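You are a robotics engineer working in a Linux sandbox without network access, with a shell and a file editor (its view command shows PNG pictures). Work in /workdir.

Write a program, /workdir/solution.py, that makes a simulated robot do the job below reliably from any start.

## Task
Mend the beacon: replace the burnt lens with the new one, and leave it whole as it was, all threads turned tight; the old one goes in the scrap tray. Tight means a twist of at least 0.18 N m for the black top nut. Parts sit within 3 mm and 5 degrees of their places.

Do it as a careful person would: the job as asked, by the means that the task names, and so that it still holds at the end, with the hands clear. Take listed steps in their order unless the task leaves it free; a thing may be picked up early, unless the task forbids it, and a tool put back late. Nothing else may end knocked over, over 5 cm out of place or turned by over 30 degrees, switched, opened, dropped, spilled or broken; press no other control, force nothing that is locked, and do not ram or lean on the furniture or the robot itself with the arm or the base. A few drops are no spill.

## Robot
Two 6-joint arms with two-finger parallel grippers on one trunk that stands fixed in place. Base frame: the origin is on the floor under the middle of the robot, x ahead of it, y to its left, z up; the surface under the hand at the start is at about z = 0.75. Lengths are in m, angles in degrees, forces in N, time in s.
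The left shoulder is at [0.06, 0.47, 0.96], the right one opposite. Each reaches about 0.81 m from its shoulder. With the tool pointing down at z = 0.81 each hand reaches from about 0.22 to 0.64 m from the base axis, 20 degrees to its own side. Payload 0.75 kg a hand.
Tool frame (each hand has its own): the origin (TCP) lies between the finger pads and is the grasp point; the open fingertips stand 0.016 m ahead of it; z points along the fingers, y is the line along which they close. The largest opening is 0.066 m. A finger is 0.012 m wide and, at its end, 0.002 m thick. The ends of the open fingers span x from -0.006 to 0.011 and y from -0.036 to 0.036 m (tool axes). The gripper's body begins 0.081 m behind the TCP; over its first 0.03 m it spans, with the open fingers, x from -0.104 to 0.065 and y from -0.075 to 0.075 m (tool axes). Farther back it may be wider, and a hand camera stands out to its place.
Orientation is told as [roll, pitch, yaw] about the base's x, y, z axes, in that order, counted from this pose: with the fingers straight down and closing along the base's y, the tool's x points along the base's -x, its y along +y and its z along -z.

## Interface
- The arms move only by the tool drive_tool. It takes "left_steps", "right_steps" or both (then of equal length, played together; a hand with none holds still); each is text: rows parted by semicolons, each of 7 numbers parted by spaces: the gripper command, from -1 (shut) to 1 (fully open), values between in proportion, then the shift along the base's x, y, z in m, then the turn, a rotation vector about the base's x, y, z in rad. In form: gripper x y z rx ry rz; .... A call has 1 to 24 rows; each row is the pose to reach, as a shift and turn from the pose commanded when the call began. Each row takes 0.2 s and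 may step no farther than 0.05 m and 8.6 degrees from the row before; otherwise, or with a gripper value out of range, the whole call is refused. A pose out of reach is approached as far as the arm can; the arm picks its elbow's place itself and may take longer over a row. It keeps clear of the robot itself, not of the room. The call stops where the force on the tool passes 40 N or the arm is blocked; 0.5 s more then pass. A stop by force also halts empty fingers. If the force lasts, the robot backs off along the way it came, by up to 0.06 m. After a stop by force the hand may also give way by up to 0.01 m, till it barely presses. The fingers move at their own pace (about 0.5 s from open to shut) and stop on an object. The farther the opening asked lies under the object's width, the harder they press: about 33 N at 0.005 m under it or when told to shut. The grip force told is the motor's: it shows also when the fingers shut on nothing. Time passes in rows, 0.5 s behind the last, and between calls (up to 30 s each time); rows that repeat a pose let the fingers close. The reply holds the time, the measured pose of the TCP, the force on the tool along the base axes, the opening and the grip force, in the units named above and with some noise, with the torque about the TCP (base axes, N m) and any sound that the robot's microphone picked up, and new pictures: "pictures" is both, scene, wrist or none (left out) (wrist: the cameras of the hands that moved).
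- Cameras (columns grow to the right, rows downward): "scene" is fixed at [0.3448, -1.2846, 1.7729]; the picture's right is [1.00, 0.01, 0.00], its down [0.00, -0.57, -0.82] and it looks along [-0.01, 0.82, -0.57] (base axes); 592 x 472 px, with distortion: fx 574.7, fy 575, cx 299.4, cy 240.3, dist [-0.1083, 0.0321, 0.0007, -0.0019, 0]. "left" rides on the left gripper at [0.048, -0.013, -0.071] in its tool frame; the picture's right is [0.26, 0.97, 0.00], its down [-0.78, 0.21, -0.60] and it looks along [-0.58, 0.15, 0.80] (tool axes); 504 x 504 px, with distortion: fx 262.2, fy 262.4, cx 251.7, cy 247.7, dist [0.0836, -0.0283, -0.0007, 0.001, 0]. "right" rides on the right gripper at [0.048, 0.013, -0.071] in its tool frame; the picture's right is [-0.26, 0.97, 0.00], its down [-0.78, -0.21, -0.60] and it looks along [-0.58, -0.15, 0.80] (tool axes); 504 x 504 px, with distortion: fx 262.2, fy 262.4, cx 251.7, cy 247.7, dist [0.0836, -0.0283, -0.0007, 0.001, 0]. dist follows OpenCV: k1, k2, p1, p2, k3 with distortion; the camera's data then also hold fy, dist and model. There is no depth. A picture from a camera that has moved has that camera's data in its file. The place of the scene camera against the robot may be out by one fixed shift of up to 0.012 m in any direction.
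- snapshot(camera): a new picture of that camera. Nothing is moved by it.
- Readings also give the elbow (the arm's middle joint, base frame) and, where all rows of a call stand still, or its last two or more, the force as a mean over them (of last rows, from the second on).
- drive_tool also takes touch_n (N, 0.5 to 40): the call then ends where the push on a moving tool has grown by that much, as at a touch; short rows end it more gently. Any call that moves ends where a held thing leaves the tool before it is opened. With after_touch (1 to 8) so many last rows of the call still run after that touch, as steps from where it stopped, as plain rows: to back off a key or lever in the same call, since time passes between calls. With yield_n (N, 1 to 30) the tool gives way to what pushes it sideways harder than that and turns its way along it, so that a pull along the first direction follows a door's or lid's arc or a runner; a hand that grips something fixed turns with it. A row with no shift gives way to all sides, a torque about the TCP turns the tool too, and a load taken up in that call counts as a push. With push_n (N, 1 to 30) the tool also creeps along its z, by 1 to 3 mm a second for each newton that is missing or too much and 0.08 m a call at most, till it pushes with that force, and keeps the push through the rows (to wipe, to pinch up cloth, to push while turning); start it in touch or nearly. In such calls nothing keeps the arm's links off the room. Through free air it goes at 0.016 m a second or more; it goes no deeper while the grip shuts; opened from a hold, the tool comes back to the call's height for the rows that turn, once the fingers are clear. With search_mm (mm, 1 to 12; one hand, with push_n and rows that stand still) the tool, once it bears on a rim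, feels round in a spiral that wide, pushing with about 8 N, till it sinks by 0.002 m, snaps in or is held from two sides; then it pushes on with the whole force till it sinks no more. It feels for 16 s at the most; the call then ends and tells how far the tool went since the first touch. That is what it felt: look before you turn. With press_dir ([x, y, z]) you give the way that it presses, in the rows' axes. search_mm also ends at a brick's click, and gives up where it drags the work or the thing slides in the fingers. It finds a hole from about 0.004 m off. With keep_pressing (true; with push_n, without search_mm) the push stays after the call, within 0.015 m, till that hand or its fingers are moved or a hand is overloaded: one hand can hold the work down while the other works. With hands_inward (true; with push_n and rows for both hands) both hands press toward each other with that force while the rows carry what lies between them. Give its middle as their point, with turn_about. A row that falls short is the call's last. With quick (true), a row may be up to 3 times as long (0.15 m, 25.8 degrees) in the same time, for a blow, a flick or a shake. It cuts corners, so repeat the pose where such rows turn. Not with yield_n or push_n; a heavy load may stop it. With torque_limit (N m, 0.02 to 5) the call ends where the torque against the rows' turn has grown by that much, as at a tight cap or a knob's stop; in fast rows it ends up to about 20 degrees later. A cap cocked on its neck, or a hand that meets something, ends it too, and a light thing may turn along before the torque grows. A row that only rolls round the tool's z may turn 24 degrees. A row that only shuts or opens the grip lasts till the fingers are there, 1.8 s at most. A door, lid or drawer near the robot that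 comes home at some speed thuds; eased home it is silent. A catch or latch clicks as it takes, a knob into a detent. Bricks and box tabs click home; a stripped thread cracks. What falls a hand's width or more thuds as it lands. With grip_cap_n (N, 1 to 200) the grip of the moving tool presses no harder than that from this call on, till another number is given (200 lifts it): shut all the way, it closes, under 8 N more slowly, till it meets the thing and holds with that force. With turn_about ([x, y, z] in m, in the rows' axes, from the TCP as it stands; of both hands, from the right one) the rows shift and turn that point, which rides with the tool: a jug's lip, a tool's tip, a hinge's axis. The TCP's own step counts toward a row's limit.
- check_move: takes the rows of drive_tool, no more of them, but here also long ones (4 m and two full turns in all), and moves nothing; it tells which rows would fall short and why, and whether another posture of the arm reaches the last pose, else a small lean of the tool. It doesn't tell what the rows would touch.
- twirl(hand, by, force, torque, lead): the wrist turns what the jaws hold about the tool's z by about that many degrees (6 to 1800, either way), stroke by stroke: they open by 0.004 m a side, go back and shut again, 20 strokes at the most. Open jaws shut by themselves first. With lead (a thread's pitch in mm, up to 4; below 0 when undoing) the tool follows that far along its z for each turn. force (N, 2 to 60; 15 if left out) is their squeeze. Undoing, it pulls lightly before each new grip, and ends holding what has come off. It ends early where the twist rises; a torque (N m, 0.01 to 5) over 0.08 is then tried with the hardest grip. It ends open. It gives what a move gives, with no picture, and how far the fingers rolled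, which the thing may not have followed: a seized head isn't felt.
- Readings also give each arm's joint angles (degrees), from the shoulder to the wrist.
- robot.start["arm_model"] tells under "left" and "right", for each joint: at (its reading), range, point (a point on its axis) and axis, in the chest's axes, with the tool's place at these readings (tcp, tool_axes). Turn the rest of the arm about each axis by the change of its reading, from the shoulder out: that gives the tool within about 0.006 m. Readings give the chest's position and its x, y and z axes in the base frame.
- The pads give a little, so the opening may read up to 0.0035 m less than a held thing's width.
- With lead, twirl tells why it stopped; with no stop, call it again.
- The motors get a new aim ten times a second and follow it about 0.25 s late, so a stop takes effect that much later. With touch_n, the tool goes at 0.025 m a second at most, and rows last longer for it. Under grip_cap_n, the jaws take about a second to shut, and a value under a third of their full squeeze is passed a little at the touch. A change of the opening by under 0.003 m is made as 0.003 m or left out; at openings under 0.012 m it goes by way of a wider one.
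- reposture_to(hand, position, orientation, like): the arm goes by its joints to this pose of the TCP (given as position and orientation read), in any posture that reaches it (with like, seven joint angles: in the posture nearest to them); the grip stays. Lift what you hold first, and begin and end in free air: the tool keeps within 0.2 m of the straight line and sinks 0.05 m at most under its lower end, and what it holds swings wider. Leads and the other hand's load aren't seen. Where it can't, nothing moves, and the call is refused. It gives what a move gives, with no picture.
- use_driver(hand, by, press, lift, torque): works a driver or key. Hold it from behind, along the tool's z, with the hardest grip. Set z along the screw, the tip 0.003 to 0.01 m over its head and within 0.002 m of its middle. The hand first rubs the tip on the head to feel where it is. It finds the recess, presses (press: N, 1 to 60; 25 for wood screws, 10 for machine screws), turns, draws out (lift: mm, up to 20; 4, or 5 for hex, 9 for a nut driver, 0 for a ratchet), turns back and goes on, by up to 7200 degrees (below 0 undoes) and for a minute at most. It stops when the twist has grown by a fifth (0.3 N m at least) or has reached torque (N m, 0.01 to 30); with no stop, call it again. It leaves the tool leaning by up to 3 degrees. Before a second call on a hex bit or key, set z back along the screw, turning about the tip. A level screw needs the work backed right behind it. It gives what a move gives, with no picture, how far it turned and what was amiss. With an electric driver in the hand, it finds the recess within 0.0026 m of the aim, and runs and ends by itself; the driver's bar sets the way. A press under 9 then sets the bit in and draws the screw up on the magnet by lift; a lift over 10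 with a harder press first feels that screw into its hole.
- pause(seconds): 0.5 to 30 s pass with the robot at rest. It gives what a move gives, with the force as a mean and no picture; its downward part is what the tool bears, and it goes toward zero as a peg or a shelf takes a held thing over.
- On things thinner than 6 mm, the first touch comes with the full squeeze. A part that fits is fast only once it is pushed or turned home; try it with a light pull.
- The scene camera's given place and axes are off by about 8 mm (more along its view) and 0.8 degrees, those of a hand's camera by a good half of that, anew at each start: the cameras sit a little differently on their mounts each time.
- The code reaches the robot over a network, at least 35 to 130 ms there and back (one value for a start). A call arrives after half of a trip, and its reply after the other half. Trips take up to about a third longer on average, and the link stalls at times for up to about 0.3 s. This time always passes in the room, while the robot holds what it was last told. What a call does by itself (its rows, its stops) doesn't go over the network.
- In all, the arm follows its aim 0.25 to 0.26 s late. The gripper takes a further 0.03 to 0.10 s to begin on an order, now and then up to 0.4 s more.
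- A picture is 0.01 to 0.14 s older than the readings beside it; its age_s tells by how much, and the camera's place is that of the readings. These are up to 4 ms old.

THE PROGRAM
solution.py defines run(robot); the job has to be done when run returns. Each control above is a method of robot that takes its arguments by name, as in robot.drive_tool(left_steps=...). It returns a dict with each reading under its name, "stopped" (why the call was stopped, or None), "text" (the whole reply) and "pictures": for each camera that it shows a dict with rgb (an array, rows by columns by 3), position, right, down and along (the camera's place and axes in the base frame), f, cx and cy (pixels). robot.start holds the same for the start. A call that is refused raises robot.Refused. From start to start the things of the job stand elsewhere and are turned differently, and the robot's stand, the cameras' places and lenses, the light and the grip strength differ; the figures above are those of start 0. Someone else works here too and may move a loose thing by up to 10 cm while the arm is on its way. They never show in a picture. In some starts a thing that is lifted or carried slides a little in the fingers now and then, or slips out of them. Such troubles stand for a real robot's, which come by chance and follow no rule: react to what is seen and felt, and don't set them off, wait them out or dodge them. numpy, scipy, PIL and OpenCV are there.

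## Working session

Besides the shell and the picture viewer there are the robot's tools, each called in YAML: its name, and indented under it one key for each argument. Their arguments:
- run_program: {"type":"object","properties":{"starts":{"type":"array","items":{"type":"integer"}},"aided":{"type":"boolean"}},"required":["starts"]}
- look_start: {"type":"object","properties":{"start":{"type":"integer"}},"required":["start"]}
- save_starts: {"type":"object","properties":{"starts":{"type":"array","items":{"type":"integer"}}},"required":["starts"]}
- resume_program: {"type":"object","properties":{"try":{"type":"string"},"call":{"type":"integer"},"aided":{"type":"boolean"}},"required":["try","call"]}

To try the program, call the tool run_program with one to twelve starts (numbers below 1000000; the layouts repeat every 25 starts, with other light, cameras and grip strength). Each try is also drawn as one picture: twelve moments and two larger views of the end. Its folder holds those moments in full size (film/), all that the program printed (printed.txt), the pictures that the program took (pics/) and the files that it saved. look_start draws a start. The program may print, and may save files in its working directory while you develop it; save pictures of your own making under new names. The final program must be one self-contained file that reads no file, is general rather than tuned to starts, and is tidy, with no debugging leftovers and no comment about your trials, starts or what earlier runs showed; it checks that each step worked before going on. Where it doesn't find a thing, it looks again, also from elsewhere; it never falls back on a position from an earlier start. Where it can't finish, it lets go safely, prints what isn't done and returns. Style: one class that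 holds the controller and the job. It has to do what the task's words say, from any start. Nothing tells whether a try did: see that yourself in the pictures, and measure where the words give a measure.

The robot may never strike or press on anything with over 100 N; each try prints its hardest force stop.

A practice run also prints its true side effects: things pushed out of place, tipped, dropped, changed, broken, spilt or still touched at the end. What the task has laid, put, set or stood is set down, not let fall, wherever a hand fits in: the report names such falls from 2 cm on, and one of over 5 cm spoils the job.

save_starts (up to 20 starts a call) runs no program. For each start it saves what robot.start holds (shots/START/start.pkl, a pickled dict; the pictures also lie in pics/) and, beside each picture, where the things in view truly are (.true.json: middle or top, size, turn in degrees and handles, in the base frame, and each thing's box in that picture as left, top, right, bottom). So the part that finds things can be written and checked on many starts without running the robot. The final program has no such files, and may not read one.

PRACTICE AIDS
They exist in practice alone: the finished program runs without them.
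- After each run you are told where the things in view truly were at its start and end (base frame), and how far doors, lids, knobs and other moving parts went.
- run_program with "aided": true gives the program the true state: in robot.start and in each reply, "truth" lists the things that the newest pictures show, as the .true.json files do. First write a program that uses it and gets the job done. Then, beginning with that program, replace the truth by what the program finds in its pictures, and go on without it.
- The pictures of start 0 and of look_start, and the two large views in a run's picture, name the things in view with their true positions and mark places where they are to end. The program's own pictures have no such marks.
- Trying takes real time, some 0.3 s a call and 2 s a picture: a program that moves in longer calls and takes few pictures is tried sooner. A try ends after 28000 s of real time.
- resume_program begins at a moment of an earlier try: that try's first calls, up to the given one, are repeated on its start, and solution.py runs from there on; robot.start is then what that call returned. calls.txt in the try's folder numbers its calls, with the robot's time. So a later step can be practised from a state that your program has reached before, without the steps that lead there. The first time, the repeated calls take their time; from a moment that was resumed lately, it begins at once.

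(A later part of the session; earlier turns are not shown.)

```bash
cd /workdir && cat dev/lg.sh && cat dev/trace.py && sh dev/lg.sh 024_start1 0 90 220
```

```text
#!/bin/sh
# lg.sh run from to : compact log
awk -v a=$2 -v b=$3 '$1>=a && $1<=b' /workdir/runs/$1*/dev.txt | grep -v -E "learn.*True|face_beacon| > \{|travel\(" | sed -E 's/stopped in row[^t]*the force on the tool changed.*as far along as the tool/TOUCH/; s/ +/ /g; s/\[ /[/g' | cut -c1-${4:-150}


# ======== development harness
import pickle, os, sys, traceback, time as _time
np.set_printoptions(suppress=True, precision=1, linewidth=220, floatmode='fixed')
LOG = open('dev.txt', 'w')
TN = {'beacon': 'beacon base', 'new': 'new lens', 'red': 'red lens', 'burnt': 'burnt lens', 'sounder': 'white sounder', 'nut': 'black top nut', 'tray': 'scrap tray', 'green': 'green lens'}
class Rec:
    def __init__(s, robot): s.r = robot; s.start = robot.start; s.Refused = robot.Refused; s.n = 0; s.t = 0; s.truth = {}; s.depth = 0; s.calls = []
    def __getattr__(s, name):
        if name.startswith('__'): raise AttributeError(name)
        def f(**k):
            s.n += 1
            o = getattr(s.r, name)(**k); s.t = o.get('t', s.t); s.calls.append((name, k, {a: b for a, b in o.items() if a != 'pictures'}))
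            for t in o.get('truth', []): s.truth[t['name']] = t
            extra = [l for l in o['text'].split('\n') if not l.startswith(('left', 'right', 'chest', 't:', 'taken', 'truth'))]
            if extra: log('   >', {a: b for a, b in k.items() if 'steps' not in a and a not in ('position', 'orientation', 'like')}, ' '.join(extra)[:260])
            return o
        return f
def log(*a): print('%4d %5.0f' % (REC.n, REC.t), ' ' * REC.depth, *a, file=LOG, flush=True)
def mm(x): return np.asarray(x) * ([1e3] * 3 + [57.3] * 3)[:len(x)]
def overlay(view, k=2):
    im = cv2.resize((255 * (view.image.clip(0, 255) / 255.) ** .75).astype(np.uint8), None, fx=k, fy=k, interpolation=cv2.INTER_CUBIC)
    for f in getattr(view, 'fits', []):
        if f is None or not hasattr(f, 'edges'): continue
        for a, g in zip(to_pixels(view, apply(f.T, f.edges[:, :3])), f.good):
            cv2.circle(im, tuple(np.round((a + .5) * k - .5).astype(int)), 1, (0, 255, 255) if g else (255, 0, 255), -1)
    os.makedirs('ov', exist_ok=True); cv2.imwrite(f'ov/{view.n}.jpg', im[..., ::-1], [1, 80])
_measure, _detect, _make_view, INDET = measure, detect, make_view, []
def make_view(p):
    v = _make_view(p); v.n = REC.n; v.fits = []; return v
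def measure(view, name, *a, **k):
    f = _measure(view, name, *a, **k)
    if not INDET:
        view.fits.append(f); overlay(view); log('. pic', view.n, name, 'score %.2f share %.2f like %.2f' % (f.score, f.share, likeness(view, name, a[0], f.T[None])[0]), 'moved', mm(gap(inverse(a[1]) @ f.T, np.eye(4))))
    return f
def detect(view, name, *a, **k):
    INDET.append(1); f = _detect(view, name, *a, **k); INDET.pop()
    if f: view.fits.append(f); overlay(view); log('. pic', view.n, 'detect', name, 'merit %.2f score %.2f' % (f.merit, f.score), mm(middle_of(name, inverse(a[1]) @ f.T)), 'tilt %.0f' % np.degrees(np.arccos((inverse(a[1]) @ f.T)[2, 2].clip(-1, 1))))
    return f
def short(x):
    if isinstance(x, SimpleNamespace): return getattr(x, 'hand', '') or ('pic%d' % x.n if hasattr(x, 'n') else '')
    if isinstance(x, np.ndarray):
        if x.shape == (4, 4): return '%s h%.0f l%.0f' % (mm(x[:3, 3]).round().astype(int), np.degrees(np.arctan2(-x[0, 1], x[1, 1])), np.degrees(np.arccos(abs(x[2, 2]).clip(0, 1))))
        return str(mm(x)) if x.shape == (3,) else '[]'
    if isinstance(x, (list, tuple)): return '[..]'
    return '%.4f' % x if isinstance(x, float) else str(x)
def armstate(j, a):
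    s = 'tcp-B %s w %.1f Fz %.1f M %.2f' % (mm(j.tool(a)[:3, 3] - j.state[18:21]), a.width * 1e3, a.push, a.twist)
    if a.part: s += ' foot-B %s tilt %s' % (mm(j.load(a)[:3, 3] - j.state[18:21]), np.degrees(j.load(a)[:2, 2]))
    return s
def trace(name, before=False, after=None):
    f = getattr(BeaconRepair, name)
    def g(j, *a, **k):
        head = '%s(%s)' % (name, ', '.join([short(x) for x in a] + ['%s=%s' % (p, short(q)) for p, q in k.items()]))
        if before: log(head)
        REC.depth += before; t0 = _time.process_time()
        try: r = f(j, *a, **k)
        except Exception as e:
            if not getattr(e, 'shown', 0): log('!!!', name, repr(e), '' if type(e) is RuntimeError else traceback.format_exc()); e.shown = 1
            raise
        finally: REC.depth -= before
        if after: log(name + ' ends' if before else head, '->', short(r), after(j, a, r))
        return r
    setattr(BeaconRepair, name, g)
def err_beacon(j, a, r):
    t = REC.truth.get('beacon base')
    return 'B %s yaw %.1f' % (mm(j.state[18:21]), np.degrees(j.state[21])) + (' true %s %s tilt %s' % (mm(np.array(t['centre']) - .083 * UP), t['yaw'], t['tilt']) if t else '')
def places(j, a, r): return ' '.join('%s%s %s true %s' % (n, '?' * (n in j.missing), mm(middle_of(n, p)), mm(REC.truth.get(TN[n], {}).get('centre', [0, 0, 0]))) for n, p in j.places.items())
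arm0 = lambda j, a, r: armstate(j, a[0])
for n in 'shift pick thread carry_beacon unscrew tighten check find_beacon recover leave face_beacon'.split(): trace(n, True)
for n in 'survey find set_down'.split(): trace(n, True, places)
trace('learn', False, err_beacon)
for n in 'lower aim shut rise'.split(): trace(n, False, arm0)
trace('reach', False, lambda j, a, r: 'miss %s' % mm(gap(a[1], j.tool(a[0]))))
trace('travel', False, lambda j, a, r: 'miss %s' % mm(gap(a[1], j.tool(a[0]))))
trace('wind', False, lambda j, a, r: 'turns %.2f ' % j.unscrewed + armstate(j, a[0].arm))
trace('plan_strokes', False, lambda j, a, r: '%s swing %.0f lean %.0f' % (r.arm.hand, np.degrees(r.swing), np.degrees(np.arccos(-r.held[2, 2]))))
for n in 'shows is_on_rod'.split(): trace(n, False, lambda j, a, r: '')
trace('study_nut', True, lambda j, a, r: 'axis %s true %s' % (None if r is None else 100 * r[:3, 2], REC.truth.get(TN['nut'])))
def run(robot):
    global REC
    REC = Rec(robot); j = BeaconRepair(REC)
    try: MODE(j)
    except Exception: log(traceback.format_exc()); print('CRASH')
    finally:
        pickle.dump(REC.calls, open('calls.pkl', 'wb')); pickle.dump({k: v for k, v in j.__dict__.items() if k != 'robot'}, open('job.pkl', 'wb'))
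        log('END mishaps', dict(j.troubles), 'corner', mm(j.corner), j.undone(), 'cpu %.0f' % _time.process_time())
 0 0 survey()
 18 34 find_beacon([..])
 18 34 . pic 18 beacon score 0.83 share 0.64 like 0.96 moved [-9.0 -12.8 26.3 -0.0 -2.1 18.5]
 18 34 . pic 18 detect beacon merit 0.87 score 0.91 [388.0 36.9 827.8] tilt 3
 20 39 . pic 20 beacon score 0.38 share 1.00 like 0.40 moved [8.0 12.5 2.7 3.2 -3.6 0.4]
 20 39 . pic 20 detect beacon merit 0.83 score 0.97 [347.7 46.3 824.9] tilt 1
 22 44 . pic 22 beacon score 0.96 share 1.00 like 0.84 moved [0.9 -1.6 1.7 -0.1 -0.2 -0.2]
 22 44 . pic 22 detect beacon merit 0.81 score 0.96 [342.3 42.4 829.2] tilt 0
 24 50 . pic 24 beacon score 0.93 share 1.00 like 0.89 moved [-1.5 0.3 -0.5 0.2 0.2 -0.2]
 24 50 . pic 24 detect beacon merit 0.84 score 0.94 [342.3 44.5 823.1] tilt 0
 27 60 . pic 27 beacon score 0.39 share 1.00 like 0.04 moved [4.1 -12.5 -24.1 4.0 2.5 1.0]
 27 60 . pic 27 detect beacon merit 0.76 score 0.95 [358.1 29.5 832.9] tilt 2
 29 65 . pic 29 beacon score 0.89 share 1.00 like 0.69 moved [1.1 1.7 -0.3 0.5 0.0 0.2]
 29 65 . pic 29 detect beacon merit 0.61 score 0.89 [354.4 38.6 824.1] tilt 0
 31 71 . pic 31 beacon score 0.92 share 1.00 like 0.89 moved [0.0 -0.2 0.3 -0.2 -0.1 0.1]
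 31 71 . pic 31 detect beacon merit 0.84 score 0.94 [355.4 36.3 824.4] tilt 0
 31 71 . pic 4 detect tray merit 0.87 score 1.00 [351.9 -248.6 760.2] tilt 0
 31 71 . pic 10 detect tray merit 0.91 score 1.00 [362.0 -262.1 751.9] tilt 1
 31 71 . pic 14 detect tray merit 0.87 score 1.00 [355.5 -246.1 757.8] tilt 1
 31 71 . pic 18 detect tray merit 0.87 score 1.00 [352.8 -249.5 758.5] tilt 1
 31 71 . pic 20 detect tray merit 0.54 score 0.69 [553.2 556.2 733.2] tilt 6
 31 71 . pic 24 detect tray merit 0.53 score 0.72 [560.4 413.2 793.0] tilt 14
 31 71 . pic 27 detect tray merit 0.49 score 0.60 [382.3 -278.7 741.3] tilt 12
 31 71 . pic 31 detect tray merit 0.97 score 1.00 [353.6 -259.2 753.8] tilt 3
 31 71 survey ends -> None new? [400.0 0.0 766.0] true [357.0 44.0 766.0] tray [351.0 -247.5 764.0] true [354.0 -247.0 764.0]
 31 71 carry_beacon([], [])
 33 82 . pic 33 beacon score 0.91 share 0.98 like 0.60 moved [0.0 0.6 1.3 0.1 -0.1 0.1]
 37 89 reach(left, [356 35 930] h-45 l0, 0.0080, touch_n=15) -> None miss [-0.0 0.6 2.8 -0.1 -0.1 0.0]
 38 90 aim(left, [2.0 0.0 9.0], [354.3 36.0 920.8]) -> None tcp-B [1.9 -1.4 147.0] w 65.9 Fz -0.5 M 0.00
 39 91 shut(left, beacon, 200) -> True tcp-B [1.9 -1.3 147.1] w 48.9 Fz 0.3 M -0.04
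 43 101 rise(left, -0.0356, 0.0030, touch_n=4) -> stopped in row 2 (left hand): the force on the tool changed by as much as was asked; the commanded pose now lies on the row's line, as far along as the tool got tcp-B [78
 45 104 rise(left, -0.0357, 0.0030, touch_n=4) -> stopped in row 3 (left hand): the force on the tool changed by as much as was asked; the commanded pose now lies on the row's line, as far along as the tool got tcp-B [78
 45 104 lower(left, 0.7500) -> 0.0299 tcp-B [78.6 91.4 147.0] w 48.9 Fz -12.1 M 0.00 foot-B [72.2 96.2 0.0] tilt [1.7 -1.3]
 48 108 find_beacon()
 50 112 . pic 50 beacon score 0.75 share 1.00 like 0.44 moved [-4.2 -3.3 -28.5 4.6 1.9 2.8]
 50 112 . pic 50 detect beacon merit 0.74 score 0.88 [424.7 126.5 799.8] tilt 0
 52 116 . pic 52 beacon score 0.88 share 1.00 like 0.91 moved [-1.1 -0.8 0.6 -0.1 0.1 -0.1]
 52 116 . pic 52 detect beacon merit 0.81 score 0.90 [423.5 126.1 798.8] tilt 0
 54 120 . pic 54 beacon score 0.93 share 1.00 like 0.96 moved [1.0 1.6 -0.1 0.3 -0.1 0.1]
 54 120 . pic 54 detect beacon merit 0.89 score 0.93 [423.8 128.1 798.3] tilt 0
 56 126 . pic 56 beacon score 0.94 share 1.00 like 0.51 moved [-0.5 0.5 0.1 -0.0 0.1 -0.2]
 56 126 . pic 56 detect beacon merit 0.48 score 0.94 [423.8 126.9 798.8] tilt 0
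 59 136 . pic 59 beacon score 0.96 share 1.00 like 0.97 moved [1.6 -1.8 0.1 -0.3 -0.0 -0.2]
 59 136 . pic 59 detect beacon merit 0.93 score 0.96 [426.2 126.1 799.0] tilt 0
 61 140 . pic 61 beacon score 0.96 share 1.00 like 0.84 moved [0.4 -0.1 1.7 -0.1 -0.3 0.1]
 61 140 . pic 61 detect beacon merit 0.81 score 0.96 [424.0 126.6 800.8] tilt 0
 63 144 . pic 63 beacon score 0.94 share 1.00 like 0.97 moved [-1.3 0.5 -1.3 -0.1 0.1 -0.0]
 63 144 . pic 63 detect beacon merit 0.90 score 0.93 [422.4 126.4 798.0] tilt 0
 63 144 find(new)
 0 0 survey()
 20 43 find_beacon([..])
 20 43 . pic 20 beacon score 0.04 share 0.58 like 0.04 moved [-3.3 -5.1 31.8 -3.9 -4.5 2.9]
 20 43 . pic 16 beacon score 0.34 share 1.00 like 0.03 moved [14.1 -15.0 -20.2 -7.0 0.6 -8.6]
 20 43 . pic 16 detect beacon merit 0.90 score 0.94 [334.6 168.6 820.3] tilt 2
 22 50 . pic 22 beacon score 0.26 share 1.00 like 0.56 moved [9.7 -0.6 -12.1 -1.6 0.6 0.5]
 22 50 . pic 22 detect beacon merit 0.90 score 0.93 [342.5 161.5 828.1] tilt 1
 24 54 . pic 24 beacon score 0.95 share 1.00 like 0.97 moved [-0.5 -2.5 0.3 -0.1 -0.0 -0.4]
 24 54 . pic 24 detect beacon merit 0.91 score 0.94 [342.1 162.5 831.3] tilt 0
 26 59 . pic 26 beacon score 0.93 share 1.00 like 0.92 moved [-1.0 1.5 -3.0 -0.2 0.3 0.4]
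 26 59 . pic 26 detect beacon merit 0.85 score 0.93 [338.3 164.9 824.3] tilt 0
 29 70 . pic 29 beacon score 0.90 share 1.00 like 0.92 moved [1.5 -16.0 2.0 0.5 -2.0 -3.0]
 29 70 . pic 29 detect beacon merit 0.83 score 0.91 [350.2 153.1 828.4] tilt 2
 31 74 . pic 31 beacon score 0.95 share 1.00 like 0.96 moved [2.1 0.5 0.9 -0.4 -0.5 0.4]
 31 74 . pic 31 detect beacon merit 0.91 score 0.95 [350.7 159.3 828.5] tilt 1
 33 80 . pic 33 beacon score 0.97 share 1.00 like 0.91 moved [0.9 -0.5 1.3 -0.3 -0.3 -0.1]
 33 80 . pic 33 detect beacon merit 0.88 score 0.97 [349.9 158.1 828.5] tilt 0
 33 80 . pic 4 detect tray merit 0.91 score 1.00 [358.7 -111.9 759.6] tilt 3
 33 80 . pic 12 detect tray merit 0.90 score 1.00 [367.5 -129.0 749.0] tilt 0
 33 80 . pic 15 detect tray merit 0.87 score 1.00 [360.6 -115.4 751.3] tilt 0
 33 80 . pic 16 detect tray merit 0.91 score 1.00 [361.3 -103.4 758.2] tilt 1
 33 80 . pic 20 detect tray merit 0.87 score 1.00 [358.5 -110.3 758.2] tilt 2
 33 80 . pic 26 detect tray merit 0.65 score 0.81 [462.7 546.8 760.8] tilt 24
 33 80 . pic 29 detect tray merit 0.96 score 1.00 [366.4 -120.3 753.3] tilt 0
 33 80 . pic 33 detect tray merit 0.88 score 1.00 [365.4 -129.7 743.2] tilt 3
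 33 80 survey ends -> None new? [400.0 0.0 766.0] true [351.0 169.0 766.0] tray [357.3 -110.8 764.0] true [357.0 -109.0 764.0]
 33 80 carry_beacon([], [])
 35 89 . pic 35 beacon score 0.97 share 1.00 like 0.60 moved [0.2 0.9 0.2 0.1 -0.1 0.2]
 37 92 reach(left, [351 156 930] h-45 l0, 0.0080, touch_n=15) -> None miss [0.2 0.6 0.7 0.0 0.1 0.1]
 38 93 aim(left, [2.0 0.0 9.0], [349.3 157.7 920.9]) -> None tcp-B [0.9 -1.6 148.9] w 66.1 Fz 1.3 M 0.02
 39 94 shut(left, beacon, 200) -> True tcp-B [1.3 -1.3 148.8] w 49.0 Fz 3.8 M 0.04
 43 104 rise(left, -0.0573, 0.0030, touch_n=4) -> stopped in row 3 (left hand): the force on the tool changed by as much as was asked; the commanded pose now lies on the row's line, as far along as the tool got tcp-B [60
 45 106 rise(left, -0.0460, 0.0030, touch_n=4) -> stopped in row 3 (left hand): the force on the tool changed by as much as was asked; the commanded pose now lies on the row's line, as far along as the tool got tcp-B [60
 47 108 rise(left, -0.0361, 0.0030, touch_n=4) -> stopped in row 4 (left hand): the force on the tool changed by as much as was asked; the commanded pose now lies on the row's line, as far along as the tool got tcp-B [61
 49 112 rise(left, -0.0253, 0.0030, touch_n=4) -> stopped in row 10 (left hand): the force on the tool changed by as much as was asked; the commanded pose now lies on the row's line, as far along as the tool got tcp-B [6
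 49 112 lower(left, 0.7500) -> 0.0009 tcp-B [61.2 -106.6 119.5] w 49.0 Fz -13.7 M -0.01 foot-B [55.8 -100.5 -29.0] tilt [1.6 -1.9]
 52 116 find_beacon()
 55 123 . pic 55 beacon score 0.87 share 1.00 like 0.89 moved [-0.4 -5.6 -1.0 -0.5 0.1 0.4]
 55 123 . pic 55 detect beacon merit 0.77 score 0.86 [408.3 53.2 799.9] tilt 1
 57 126 . pic 57 beacon score 0.90 share 1.00 like 0.97 moved [1.2 -0.2 0.8 -0.2 0.1 -0.1]
 57 126 . pic 57 detect beacon merit 0.88 score 0.91 [408.8 54.3 799.2] tilt 0
 59 131 . pic 59 beacon score 0.94 share 1.00 like 0.96 moved [-1.5 1.6 -0.7 0.1 0.1 -0.1]
 59 131 . pic 59 detect beacon merit 0.91 score 0.95 [406.3 54.5 797.8] tilt 0
 61 136 . pic 61 beacon score 0.86 share 1.00 like 0.89 moved [-0.4 -1.8 -1.3 0.0 -0.1 -0.0]
 61 136 . pic 61 detect beacon merit 0.77 score 0.86 [407.7 53.0 797.1] tilt 0
 64 146 . pic 64 beacon score 0.97 share 1.00 like 0.84 moved [-0.7 -0.9 3.2 -0.1 -0.1 -0.5]
 64 146 . pic 64 detect beacon merit 0.82 score 0.98 [407.5 52.6 801.5] tilt 0
 66 150 . pic 66 beacon score 0.94 share 1.00 like 0.97 moved [-1.2 -0.7 0.0 0.1 0.2 -0.1]
 66 150 . pic 66 detect beacon merit 0.92 score 0.95 [405.5 50.9 799.4] tilt 0
< truncated lines 191-283 >
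...[649.3 120.9 757.9] tilt 1
 34 79 . pic 12 detect new merit 0.70 score 0.82 [667.6 101.8 740.9] tilt 1
 34 79 . pic 15 detect new merit 0.70 score 0.83 [658.1 120.1 743.4] tilt 1
 34 79 . pic 16 detect new merit 0.57 score 0.95 [661.5 142.3 751.1] tilt 0
 34 79 . pic 22 detect new merit 0.84 score 0.97 [646.9 121.5 762.2] tilt 1
 34 79 . pic 32 detect new merit 0.77 score 0.89 [663.4 117.1 750.0] tilt 1
 34 79 survey ends -> None new [645.7 121.0 763.0] true [632.0 113.0 768.0] tray [291.5 -58.0 764.0] true [286.0 -61.0 764.0]
 34 79 unscrew()
 36 90 . pic 36 beacon score 0.89 share 1.00 like 0.73 moved [-0.2 0.3 1.1 -0.2 0.1 -0.1]
 37 91 plan_strokes() -> left swing 135 lean 0
 38 93 wind(, -2.3562) -> None turns 0.00 tcp-B [-0.3 -1.9 182.2] w 66.0 Fz -0.1 M 0.01
 39 93 . pic 39 beacon score 0.95 share 1.00 like 0.60 moved [-0.1 0.1 -0.3 0.1 0.1 -0.0]
 40 94 reach(left, [292 137 931] h170 l0, 0.0050) -> None miss [0.4 1.0 0.1 0.1 0.1 0.3]
 44 97 aim(left, [0.0 0.0 9.0], [291.9 136.8 905.9]) -> None tcp-B [0.3 -0.3 180.2] w 66.0 Fz 1.0 M 0.01
 45 99 shut(left, nut, 200) -> True tcp-B [0.4 0.0 180.1] w 25.4 Fz 4.4 M -0.03
 46 102 wind(, 2.3562) -> None turns 0.75 tcp-B [0.3 -0.1 180.8] w 25.4 Fz 2.5 M -0.07
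 48 106 wind(, -2.3562) -> None turns 0.75 tcp-B [0.1 0.4 178.9] w 65.3 Fz 0.8 M -0.02
 49 106 . pic 49 beacon score 0.91 share 1.00 like 0.60 moved [-0.6 0.3 0.3 0.1 0.2 -0.0]
 50 107 reach(left, [292 137 932] h170 l0, 0.0050) -> None miss [0.5 0.3 1.4 -0.3 -0.0 -0.1]
 52 109 aim(left, [0.0 0.0 9.0], [291.8 136.7 906.7]) -> None tcp-B [-0.4 -0.2 182.7] w 65.3 Fz -1.5 M 0.02
 53 110 shut(left, nut, 200) -> True tcp-B [-0.1 -0.3 183.1] w 25.7 Fz 0.0 M 0.05
 54 114 wind(, 2.3562) -> None turns 1.50 tcp-B [0.4 0.1 184.0] w 25.4 Fz -1.1 M -0.07
 56 118 wind(, -2.3562) -> None turns 1.50 tcp-B [0.9 -0.8 184.7] w 65.3 Fz -1.2 M 0.02
 57 118 . pic 57 beacon score 0.95 share 1.00 like 0.60 moved [0.3 -0.2 -0.3 -0.0 -0.0 -0.0]
 58 119 reach(left, [292 137 932] h170 l0, 0.0050) -> None miss [0.7 -0.4 1.0 0.1 0.2 0.3]
 60 121 aim(left, [0.0 0.0 9.0], [292.0 136.6 907.4]) -> None tcp-B [0.4 -0.1 179.8] w 65.3 Fz -0.5 M -0.03
 61 122 shut(left, nut, 200) -> True tcp-B [0.1 0.1 179.7] w 25.4 Fz 0.9 M -0.02
 62 126 wind(, 2.3562) -> None turns 2.24 tcp-B [0.3 0.2 180.3] w 25.4 Fz -0.5 M -0.07
 64 130 wind(, -2.3562) -> None turns 2.24 tcp-B [0.8 -0.5 179.6] w 65.3 Fz 0.4 M 0.02
 65 130 . pic 65 beacon score 0.92 share 1.00 like 0.60 moved [-0.3 0.3 0.0 0.1 0.2 0.1]
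 66 131 reach(left, [292 137 933] h170 l0, 0.0050) -> None miss [-0.4 0.4 0.0 -0.1 -0.0 0.1]
 68 132 aim(left, [0.0 0.0 9.0], [292.0 136.5 908.2]) -> None tcp-B [-0.3 -0.1 184.0] w 65.3 Fz -1.2 M 0.02
 69 134 shut(left, nut, 200) -> True tcp-B [0.2 -0.2 184.2] w 25.7 Fz 0.4 M 0.04
 70 137 wind(, 2.3562) -> None turns 2.99 tcp-B [0.2 -0.1 185.1] w 25.7 Fz -0.4 M -0.05
 72 142 wind(, -2.3562) -> None turns 2.99 tcp-B [-0.1 -1.0 186.2] w 65.7 Fz -0.8 M 0.03
 73 142 . pic 73 beacon score 0.94 share 1.00 like 0.60 moved [0.2 -0.3 0.1 -0.0 -0.0 0.1]
 74 142 reach(left, [292 136 934] h170 l0, 0.0050) -> None miss [-0.1 -0.1 -0.2 0.1 0.1 0.4]
 74 142 aim(left, [0.0 0.0 9.0], [292.2 136.4 908.9]) -> None tcp-B [0.1 0.1 184.2] w 65.7 Fz 1.0 M 0.02
 75 144 shut(left, nut, 200) -> True tcp-B [0.1 0.1 183.6] w 25.7 Fz 6.3 M -0.01
 76 147 wind(, 2.3562) -> None turns 3.74 tcp-B [0.0 0.2 184.3] w 25.4 Fz 3.9 M -0.06
 78 152 wind(, -2.3562) -> None turns 3.74 tcp-B [0.6 1.5 181.8] w 65.3 Fz 0.1 M 0.05
 79 152 . pic 79 beacon score 0.94 share 1.00 like 0.60 moved [-0.2 -0.0 0.0 -0.0 0.1 0.0]
 80 153 reach(left, [292 136 935] h170 l0, 0.0050) -> None miss [-0.8 0.4 0.6 0.0 -0.3 0.1]
 86 158 aim(left, [0.0 0.0 9.0], [292.2 136.3 909.7]) -> None tcp-B [-0.1 0.2 187.2] w 65.3 Fz -1.8 M -0.02
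 87 159 shut(left, nut, 200) -> True tcp-B [-0.1 0.1 187.3] w 25.7 Fz -0.6 M -0.04
 88 163 wind(, 2.3562) -> None turns 4.49 tcp-B [0.1 0.5 188.0] w 25.4 Fz -0.1 M -0.05
 90 167 wind(, -2.3562) -> None turns 4.49 tcp-B [-0.5 -0.9 188.7] w 65.3 Fz -1.1 M 0.01
 0 0 survey()
 18 38 find_beacon([..])
 18 38 . pic 18 beacon score 0.22 share 0.69 like 0.04 moved [-15.5 -19.4 16.5 -3.6 0.6 13.6]
 18 38 . pic 14 beacon score 0.32 share 1.00 like 0.04 moved [-10.2 -7.1 18.2 0.3 -0.2 -16.2]
 18 38 . pic 14 detect beacon merit 0.85 score 0.99 [427.5 235.4 805.1] tilt 2
 20 44 . pic 20 beacon score 0.26 share 1.00 like 0.44 moved [-0.9 0.7 -4.8 -3.1 2.1 1.5]
 20 44 . pic 20 detect beacon merit 0.79 score 0.98 [391.8 243.2 795.7] tilt 1
 22 49 . pic 22 beacon score 0.95 share 0.99 like 0.86 moved [2.6 -0.1 0.8 -0.0 -0.1 -0.1]
 22 49 . pic 22 detect beacon merit 0.82 score 0.95 [389.9 240.9 794.9] tilt 0
 25 57 . pic 25 beacon score 0.87 share 1.00 like 0.86 moved [-2.1 0.6 -0.1 -0.9 -0.1 -0.1]
 25 57 . pic 25 detect beacon merit 0.75 score 0.87 [387.4 243.8 791.2] tilt 1
 29 69 . pic 29 beacon score 0.91 share 1.00 like 0.86 moved [0.8 -7.1 -1.4 -1.5 1.2 0.6]
 29 69 . pic 29 detect beacon merit 0.79 score 0.91 [388.7 237.8 792.1] tilt 2
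 31 74 . pic 31 beacon score 0.84 share 1.00 like 0.92 moved [-1.6 1.9 -2.8 -0.8 0.9 0.0]
 31 74 . pic 31 detect beacon merit 0.77 score 0.84 [396.7 242.9 792.1] tilt 1
 35 90 . pic 35 beacon score 0.45 share 1.00 like 0.86 moved [12.0 -13.6 -5.7 1.0 -0.0 0.9]
 35 90 . pic 35 detect beacon merit 0.59 score 0.73 [388.0 234.5 791.7] tilt 2
 35 90 . pic 10 detect tray merit 0.98 score 1.00 [406.3 29.1 752.2] tilt 0
 35 90 . pic 13 detect tray merit 0.86 score 1.00 [398.9 38.6 757.2] tilt 1
 35 90 . pic 14 detect tray merit 0.97 score 1.00 [403.9 46.7 754.3] tilt 0
 35 90 . pic 29 detect tray merit 0.97 score 1.00 [407.7 30.3 761.2] tilt 1
 35 90 . pic 35 detect tray merit 0.95 score 1.00 [401.7 26.0 760.8] tilt 0
 35 90 . pic 10 detect new merit 0.76 score 0.79 [627.4 181.5 755.0] tilt 10
 35 90 . pic 13 detect new merit 0.80 score 0.82 [628.1 193.8 747.8] tilt 8
 35 90 . pic 20 detect new merit 0.95 score 0.97 [617.5 182.9 764.5] tilt 9
 35 90 . pic 22 detect new merit 0.94 score 0.97 [622.0 181.7 763.9] tilt 9
 35 90 survey ends -> None new [617.5 182.9 764.5] true [608.0 184.0 770.0] tray [404.9 33.5 764.0] true [397.0 38.0 764.0]
 35 90 unscrew()
 38 105 . pic 38 beacon score 0.94 share 1.00 like 0.96 moved [-3.3 1.5 0.8 0.3 -0.3 1.0]
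 39 106 plan_strokes() -> left swing 135 lean 0
 40 108 wind(, -2.3562) -> None turns 0.00 tcp-B [0.2 -1.1 181.3] w 66.0 Fz -1.1 M 0.02
 41 108 . pic 41 beacon score 0.92 share 1.00 like 0.30 moved [-0.6 -0.6 1.4 -0.2 -0.2 -0.7]
 43 110 aim(left, [0.0 0.0 9.0], [394.5 239.7 905.9]) -> None tcp-B [0.1 -0.3 180.1] w 66.0 Fz 0.5 M -0.01
 44 111 shut(left, nut, 200) -> True tcp-B [-0.0 1.2 180.3] w 26.0 Fz 0.2 M 0.08
 45 115 wind(, 2.3562) -> None turns 0.75 tcp-B [0.3 1.8 180.6] w 26.0 Fz 1.1 M -0.03
 47 119 wind(, -2.3562) -> None turns 0.75 tcp-B [1.2 -0.2 180.5] w 66.0 Fz 0.4 M 0.03
 48 119 . pic 48 beacon score 0.90 share 1.00 like 0.15 moved [-0.2 -0.1 0.3 -0.1 -0.0 0.5]
 49 120 reach(left, [394 240 932] h-169 l0, 0.0050) -> None miss [0.3 1.5 -0.2 0.0 -0.1 0.4]
 55 124 aim(left, [0.0 0.0 9.0], [394.3 239.8 906.6]) -> None tcp-B [-1.1 0.8 181.5] w 66.0 Fz -0.1 M 0.05
 56 126 shut(left, nut, 200) -> True tcp-B [-1.4 0.8 181.6] w 26.0 Fz 0.2 M -0.03
 57 129 wind(, 2.3562) -> None turns 1.50 tcp-B [0.1 6.7 182.4] w 26.0 Fz 0.3 M -0.09
 59 133 wind(, -2.3562) -> None turns 1.50 tcp-B [0.4 3.6 182.8] w 66.0 Fz 0.1 M 0.07
 60 133 . pic 60 beacon score 0.91 share 0.99 like 0.30 moved [-1.7 3.7 0.2 -0.1 -0.0 2.0]
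 60 133 aim(left, [0.0 0.0 9.0], [394.4 243.2 907.4]) -> None tcp-B [0.2 -0.3 182.8] w 66.0 Fz 0.1 M 0.07
 61 135 shut(left, nut, 200) -> True tcp-B [0.2 1.1 182.9] w 26.0 Fz -0.3 M -0.02
 62 139 wind(, 2.3562) -> None turns 2.25 tcp-B [0.4 1.6 183.3] w 26.0 Fz 2.6 M -0.11
 64 143 wind(, -2.3562) -> None turns 2.25 tcp-B [-0.2 -0.2 183.1] w 66.0 Fz -1.0 M 0.01
 65 143 . pic 65 beacon score 0.91 share 0.99 like 0.60 moved [-0.1 0.4 0.1 -0.0 0.0 0.1]
 66 144 aim(left, [0.0 0.0 9.0], [394.4 243.5 908.1]) -> None tcp-B [0.2 0.1 183.1] w 66.0 Fz -0.2 M 0.02
 67 145 shut(left, nut, 200) -> True tcp-B [0.5 0.8 183.2] w 26.0 Fz 1.4 M 0.01
 68 149 wind(, 2.3562) -> None turns 3.00 tcp-B [0.4 1.0 183.7] w 26.0 Fz 1.6 M -0.07
 70 153 wind(, -2.3562) -> None turns 3.00 tcp-B [0.2 0.9 183.8] w 66.0 Fz 0.6 M 0.01
 71 153 . pic 71 beacon score 0.91 share 1.00 like 0.30 moved [0.0 0.3 -0.1 -0.0 -0.0 -0.2]
 72 154 aim(left, [0.0 0.0 9.0], [394.4 243.8 908.9]) -> None tcp-B [0.1 -0.2 183.7] w 66.0 Fz -0.4 M 0.09
 73 155 shut(left, nut, 200) -> True tcp-B [0.0 0.6 183.8] w 25.8 Fz 0.3 M 0.03
 74 158 wind(, 2.3562) -> None turns 3.75 tcp-B [0.2 1.7 184.4] w 25.8 Fz 5.2 M -0.05
 76 163 wind(, -2.3562) -> None turns 3.75 tcp-B [-0.3 0.3 184.4] w 65.8 Fz 0.2 M 0.03
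 77 163 . pic 77 beacon score 0.91 share 1.00 like 0.30 moved [-0.9 -0.2 0.0 -0.0 0.1 0.3]
 77 163 aim(left, [0.0 0.0 9.0], [394.0 243.8 909.6]) -> None tcp-B [0.4 0.2 184.5] w 65.8 Fz 0.2 M 0.03
 78 164 shut(left, nut, 200) -> True tcp-B [0.3 0.7 184.5] w 25.5 Fz 1.9 M 0.03
 79 168 wind(, 2.3562) -> None turns 4.50 tcp-B [0.8 1.7 185.0] w 25.5 Fz 2.8 M -0.09
 81 172 wind(, -2.3562) -> None turns 4.50 tcp-B [1.0 -0.3 185.2] w 65.5 Fz -0.5 M 0.01
 82 172 . pic 82 beacon score 0.91 share 1.00 like 0.60 moved [0.8 -0.6 0.3 -0.1 -0.0 0.5]
 83 173 aim(left, [0.0 0.0 9.0], [394.4 243.3 910.4]) -> None tcp-B [0.3 -0.1 184.8] w 65.5 Fz 0.9 M 0.02
 84 174 shut(left, nut, 200) -> True tcp-B [0.2 1.2 184.5] w 25.5 Fz 0.0 M 0.05
 85 178 wind(, 2.3562) -> None turns 5.25 tcp-B [0.2 1.6 184.8] w 25.5 Fz 1.5 M -0.07
 87 182 wind(, -2.3562) -> None turns 5.25 tcp-B [0.3 0.1 185.0] w 65.5 Fz -0.1 M 0.01
 88 182 . pic 88 beacon score 0.91 share 0.99 like 0.30 moved [0.5 0.8 -0.2 0.1 -0.1 -0.7]
 88 182 aim(left, [0.0 0.0 9.0], [394.7 243.7 911.1]) -> None tcp-B [-0.2 -0.3 185.0] w 65.5 Fz -0.1 M 0.01
 89 184 shut(left, nut, 200) -> True tcp-B [-0.4 1.2 185.0] w 25.5 Fz 0.3 M 0.03
 90 187 wind(, 2.3562) -> None turns 6.00 tcp-B [-0.1 1.7 185.6] w 25.5 Fz 3.4 M -0.10
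 0 0 survey()
 19 38 find_beacon([..])
 19 38 . pic 19 beacon score 0.36 share 0.76 like 0.12 moved [-13.8 -0.9 22.4 2.6 1.0 0.5]
 19 38 . pic 19 detect beacon merit 0.83 score 0.93 [392.3 89.9 790.6] tilt 3
 21 43 . pic 21 beacon score 0.96 share 1.00 like 0.97 moved [2.6 -2.3 2.4 -0.0 -0.4 -0.2]
 21 43 . pic 21 detect beacon merit 0.93 score 0.96 [375.8 104.8 799.4] tilt 0
 23 46 . pic 23 beacon score 0.94 share 0.98 like 0.97 moved [-0.7 -1.2 -1.3 -0.1 0.1 -0.1]
 23 46 . pic 23 detect beacon merit 0.91 score 0.94 [375.7 104.9 796.4] tilt 0
 25 51 . pic 25 beacon score 0.97 share 1.00 like 0.91 moved [1.2 1.2 1.8 0.3 -0.2 -0.2]
 25 51 . pic 25 detect beacon merit 0.88 score 0.97 [376.8 105.6 799.5] tilt 0
 28 60 . pic 28 beacon score 0.31 share 1.00 like 0.04 moved [8.3 -11.9 -26.7 1.0 0.4 -0.3]
 28 60 . pic 28 detect beacon merit 0.87 score 0.91 [385.4 89.0 800.7] tilt 1
 30 65 . pic 30 beacon score 0.96 share 1.00 like 0.96 moved [-2.4 1.3 1.8 -0.0 0.0 -0.1]
 30 65 . pic 30 detect beacon merit 0.92 score 0.96 [378.6 100.5 798.7] tilt 0
 32 70 . pic 32 beacon score 0.95 share 1.00 like 0.37 moved [-0.4 -2.0 1.0 -0.5 0.1 0.1]
 32 70 . pic 4 detect tray merit 0.87 score 1.00 [321.3 -176.1 756.4] tilt 0
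 32 70 . pic 11 detect tray merit 0.54 score 0.62 [348.8 -214.1 733.4] tilt 14
 32 70 . pic 15 detect tray merit 0.87 score 1.00 [326.9 -168.3 753.0] tilt 0
 32 70 . pic 19 detect tray merit 0.87 score 1.00 [320.9 -174.3 758.1] tilt 1
 32 70 . pic 32 detect tray merit 0.91 score 0.96 [316.9 -188.5 750.1] tilt 2
 32 70 . pic 1 detect new merit 0.48 score 0.80 [501.3 255.0 794.9] tilt 88
 32 70 . pic 14 detect new merit 0.51 score 0.86 [514.0 261.9 777.3] tilt 90
 32 70 . pic 15 detect new merit 0.54 score 0.91 [562.3 341.1 743.2] tilt 86
 32 70 . pic 25 detect new merit 0.50 score 0.83 [512.4 262.9 783.0] tilt 89
 32 70 . pic 28 detect new merit 0.52 score 0.87 [506.7 258.7 789.2] tilt 90
 32 70 survey ends -> None new [506.7 258.7 789.2] true [508.0 253.0 789.0] tray [319.7 -173.3 764.0] true [323.0 -173.0 764.0]
 32 70 unscrew()
 34 81 . pic 34 beacon score 0.95 share 1.00 like 0.73 moved [0.5 0.6 0.6 -0.0 -0.1 -0.1]
 35 82 plan_strokes() -> left swing 135 lean 0
 36 84 wind(, -2.3562) -> None turns 0.00 tcp-B [0.8 -1.6 181.1] w 65.9 Fz -0.7 M 0.01
 37 84 . pic 37 beacon score 0.94 share 1.00 like 0.60 moved [-1.1 1.3 -0.2 0.1 0.1 -0.5]
 39 86 reach(left, [379 100 931] h176 l0, 0.0050) -> None miss [-0.4 -0.3 -0.3 -0.2 0.1 0.0]
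 41 88 aim(left, [0.0 0.0 9.0], [379.4 99.6 905.9]) -> None tcp-B [-0.2 0.0 181.6] w 65.9 Fz 0.2 M -0.03
 42 89 shut(left, nut, 200) -> True tcp-B [-0.9 0.2 181.4] w 26.0 Fz 0.3 M 0.00
 43 93 wind(, 2.3562) -> None turns 0.75 tcp-B [0.3 1.0 181.9] w 26.0 Fz -0.2 M -0.07
 45 97 wind(, -2.3562) -> None turns 0.75 tcp-B [-2.0 0.4 182.4] w 65.9 Fz 1.0 M 0.01
 46 97 . pic 46 beacon score 0.94 share 1.00 like 0.60 moved [0.3 -0.5 0.7 -0.1 -0.0 0.3]
 47 98 reach(left, [379 99 932] h176 l0, 0.0050) -> None miss [0.3 0.5 -0.2 0.1 -0.0 0.4]
 53 103 aim(left, [0.0 0.0 9.0], [379.4 99.5 906.6]) -> None tcp-B [0.8 0.6 181.8] w 65.9 Fz -1.3 M 0.02
 54 104 shut(left, nut, 200) -> True tcp-B [0.5 0.2 181.9] w 26.0 Fz -0.1 M -0.02
 55 108 wind(, 2.3562) -> None turns 1.50 tcp-B [0.1 -0.1 182.7] w 26.0 Fz 2.4 M -0.11
 57 112 wind(, -2.3562) -> None turns 1.50 tcp-B [0.8 0.7 182.1] w 65.9 Fz 0.2 M 0.03
 58 112 . pic 58 beacon score 0.97 share 1.00 like 0.60 moved [-0.5 0.4 0.3 -0.0 0.1 -0.0]
 64 117 aim(left, [0.0 0.0 9.0], [379.1 99.8 907.4]) -> None tcp-B [0.1 -0.4 181.5] w 65.9 Fz -0.1 M 0.03
 65 119 shut(left, nut, 200) -> True tcp-B [0.8 -0.2 181.7] w 26.0 Fz -0.5 M 0.01
 66 122 wind(, 2.3562) -> None turns 2.25 tcp-B [0.7 -0.5 182.4] w 26.0 Fz 0.8 M -0.02
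 68 126 wind(, -2.3562) -> None turns 2.25 tcp-B [1.8 -0.5 182.0] w 65.9 Fz 0.7 M 0.06
 69 126 . pic 69 beacon score 0.97 share 1.00 like 0.30 moved [0.4 -0.4 0.2 -0.1 0.0 0.3]
 70 127 reach(left, [379 100 933] h176 l0, 0.0050) -> None miss [-0.6 0.1 1.6 -0.2 -0.2 0.3]
 75 131 aim(left, [0.0 0.0 9.0], [379.3 99.7 908.1]) -> None tcp-B [0.3 -0.2 182.0] w 65.9 Fz 0.5 M -0.05
 76 132 shut(left, nut, 200) -> True tcp-B [0.3 0.0 181.9] w 26.0 Fz 0.6 M -0.04
 77 136 wind(, 2.3562) -> None turns 2.99 tcp-B [0.0 -0.1 182.7] w 26.0 Fz -0.2 M -0.04
 79 140 wind(, -2.3562) -> None turns 2.99 tcp-B [-1.0 0.3 182.9] w 65.9 Fz -1.1 M -0.01
 80 140 . pic 80 beacon score 0.96 share 1.00 like 0.60 moved [-0.4 -0.1 -0.0 -0.0 0.0 -0.2]
 81 141 aim(left, [0.0 0.0 9.0], [379.1 99.6 908.9]) -> None tcp-B [-0.3 0.4 183.0] w 65.9 Fz -0.9 M 0.00
 82 143 shut(left, nut, 200) -> True tcp-B [-0.1 -0.0 183.1] w 26.0 Fz 0.9 M 0.07
 83 146 wind(, 2.3562) -> None turns 3.74 tcp-B [0.3 0.5 183.4] w 26.0 Fz 1.3 M -0.05
 85 150 wind(, -2.3562) -> None turns 3.74 tcp-B [0.3 -0.3 184.3] w 65.9 Fz 0.2 M 0.05
 86 150 . pic 86 beacon score 0.95 share 1.00 like 0.60 moved [0.4 0.1 0.1 -0.1 -0.0 0.2]
```

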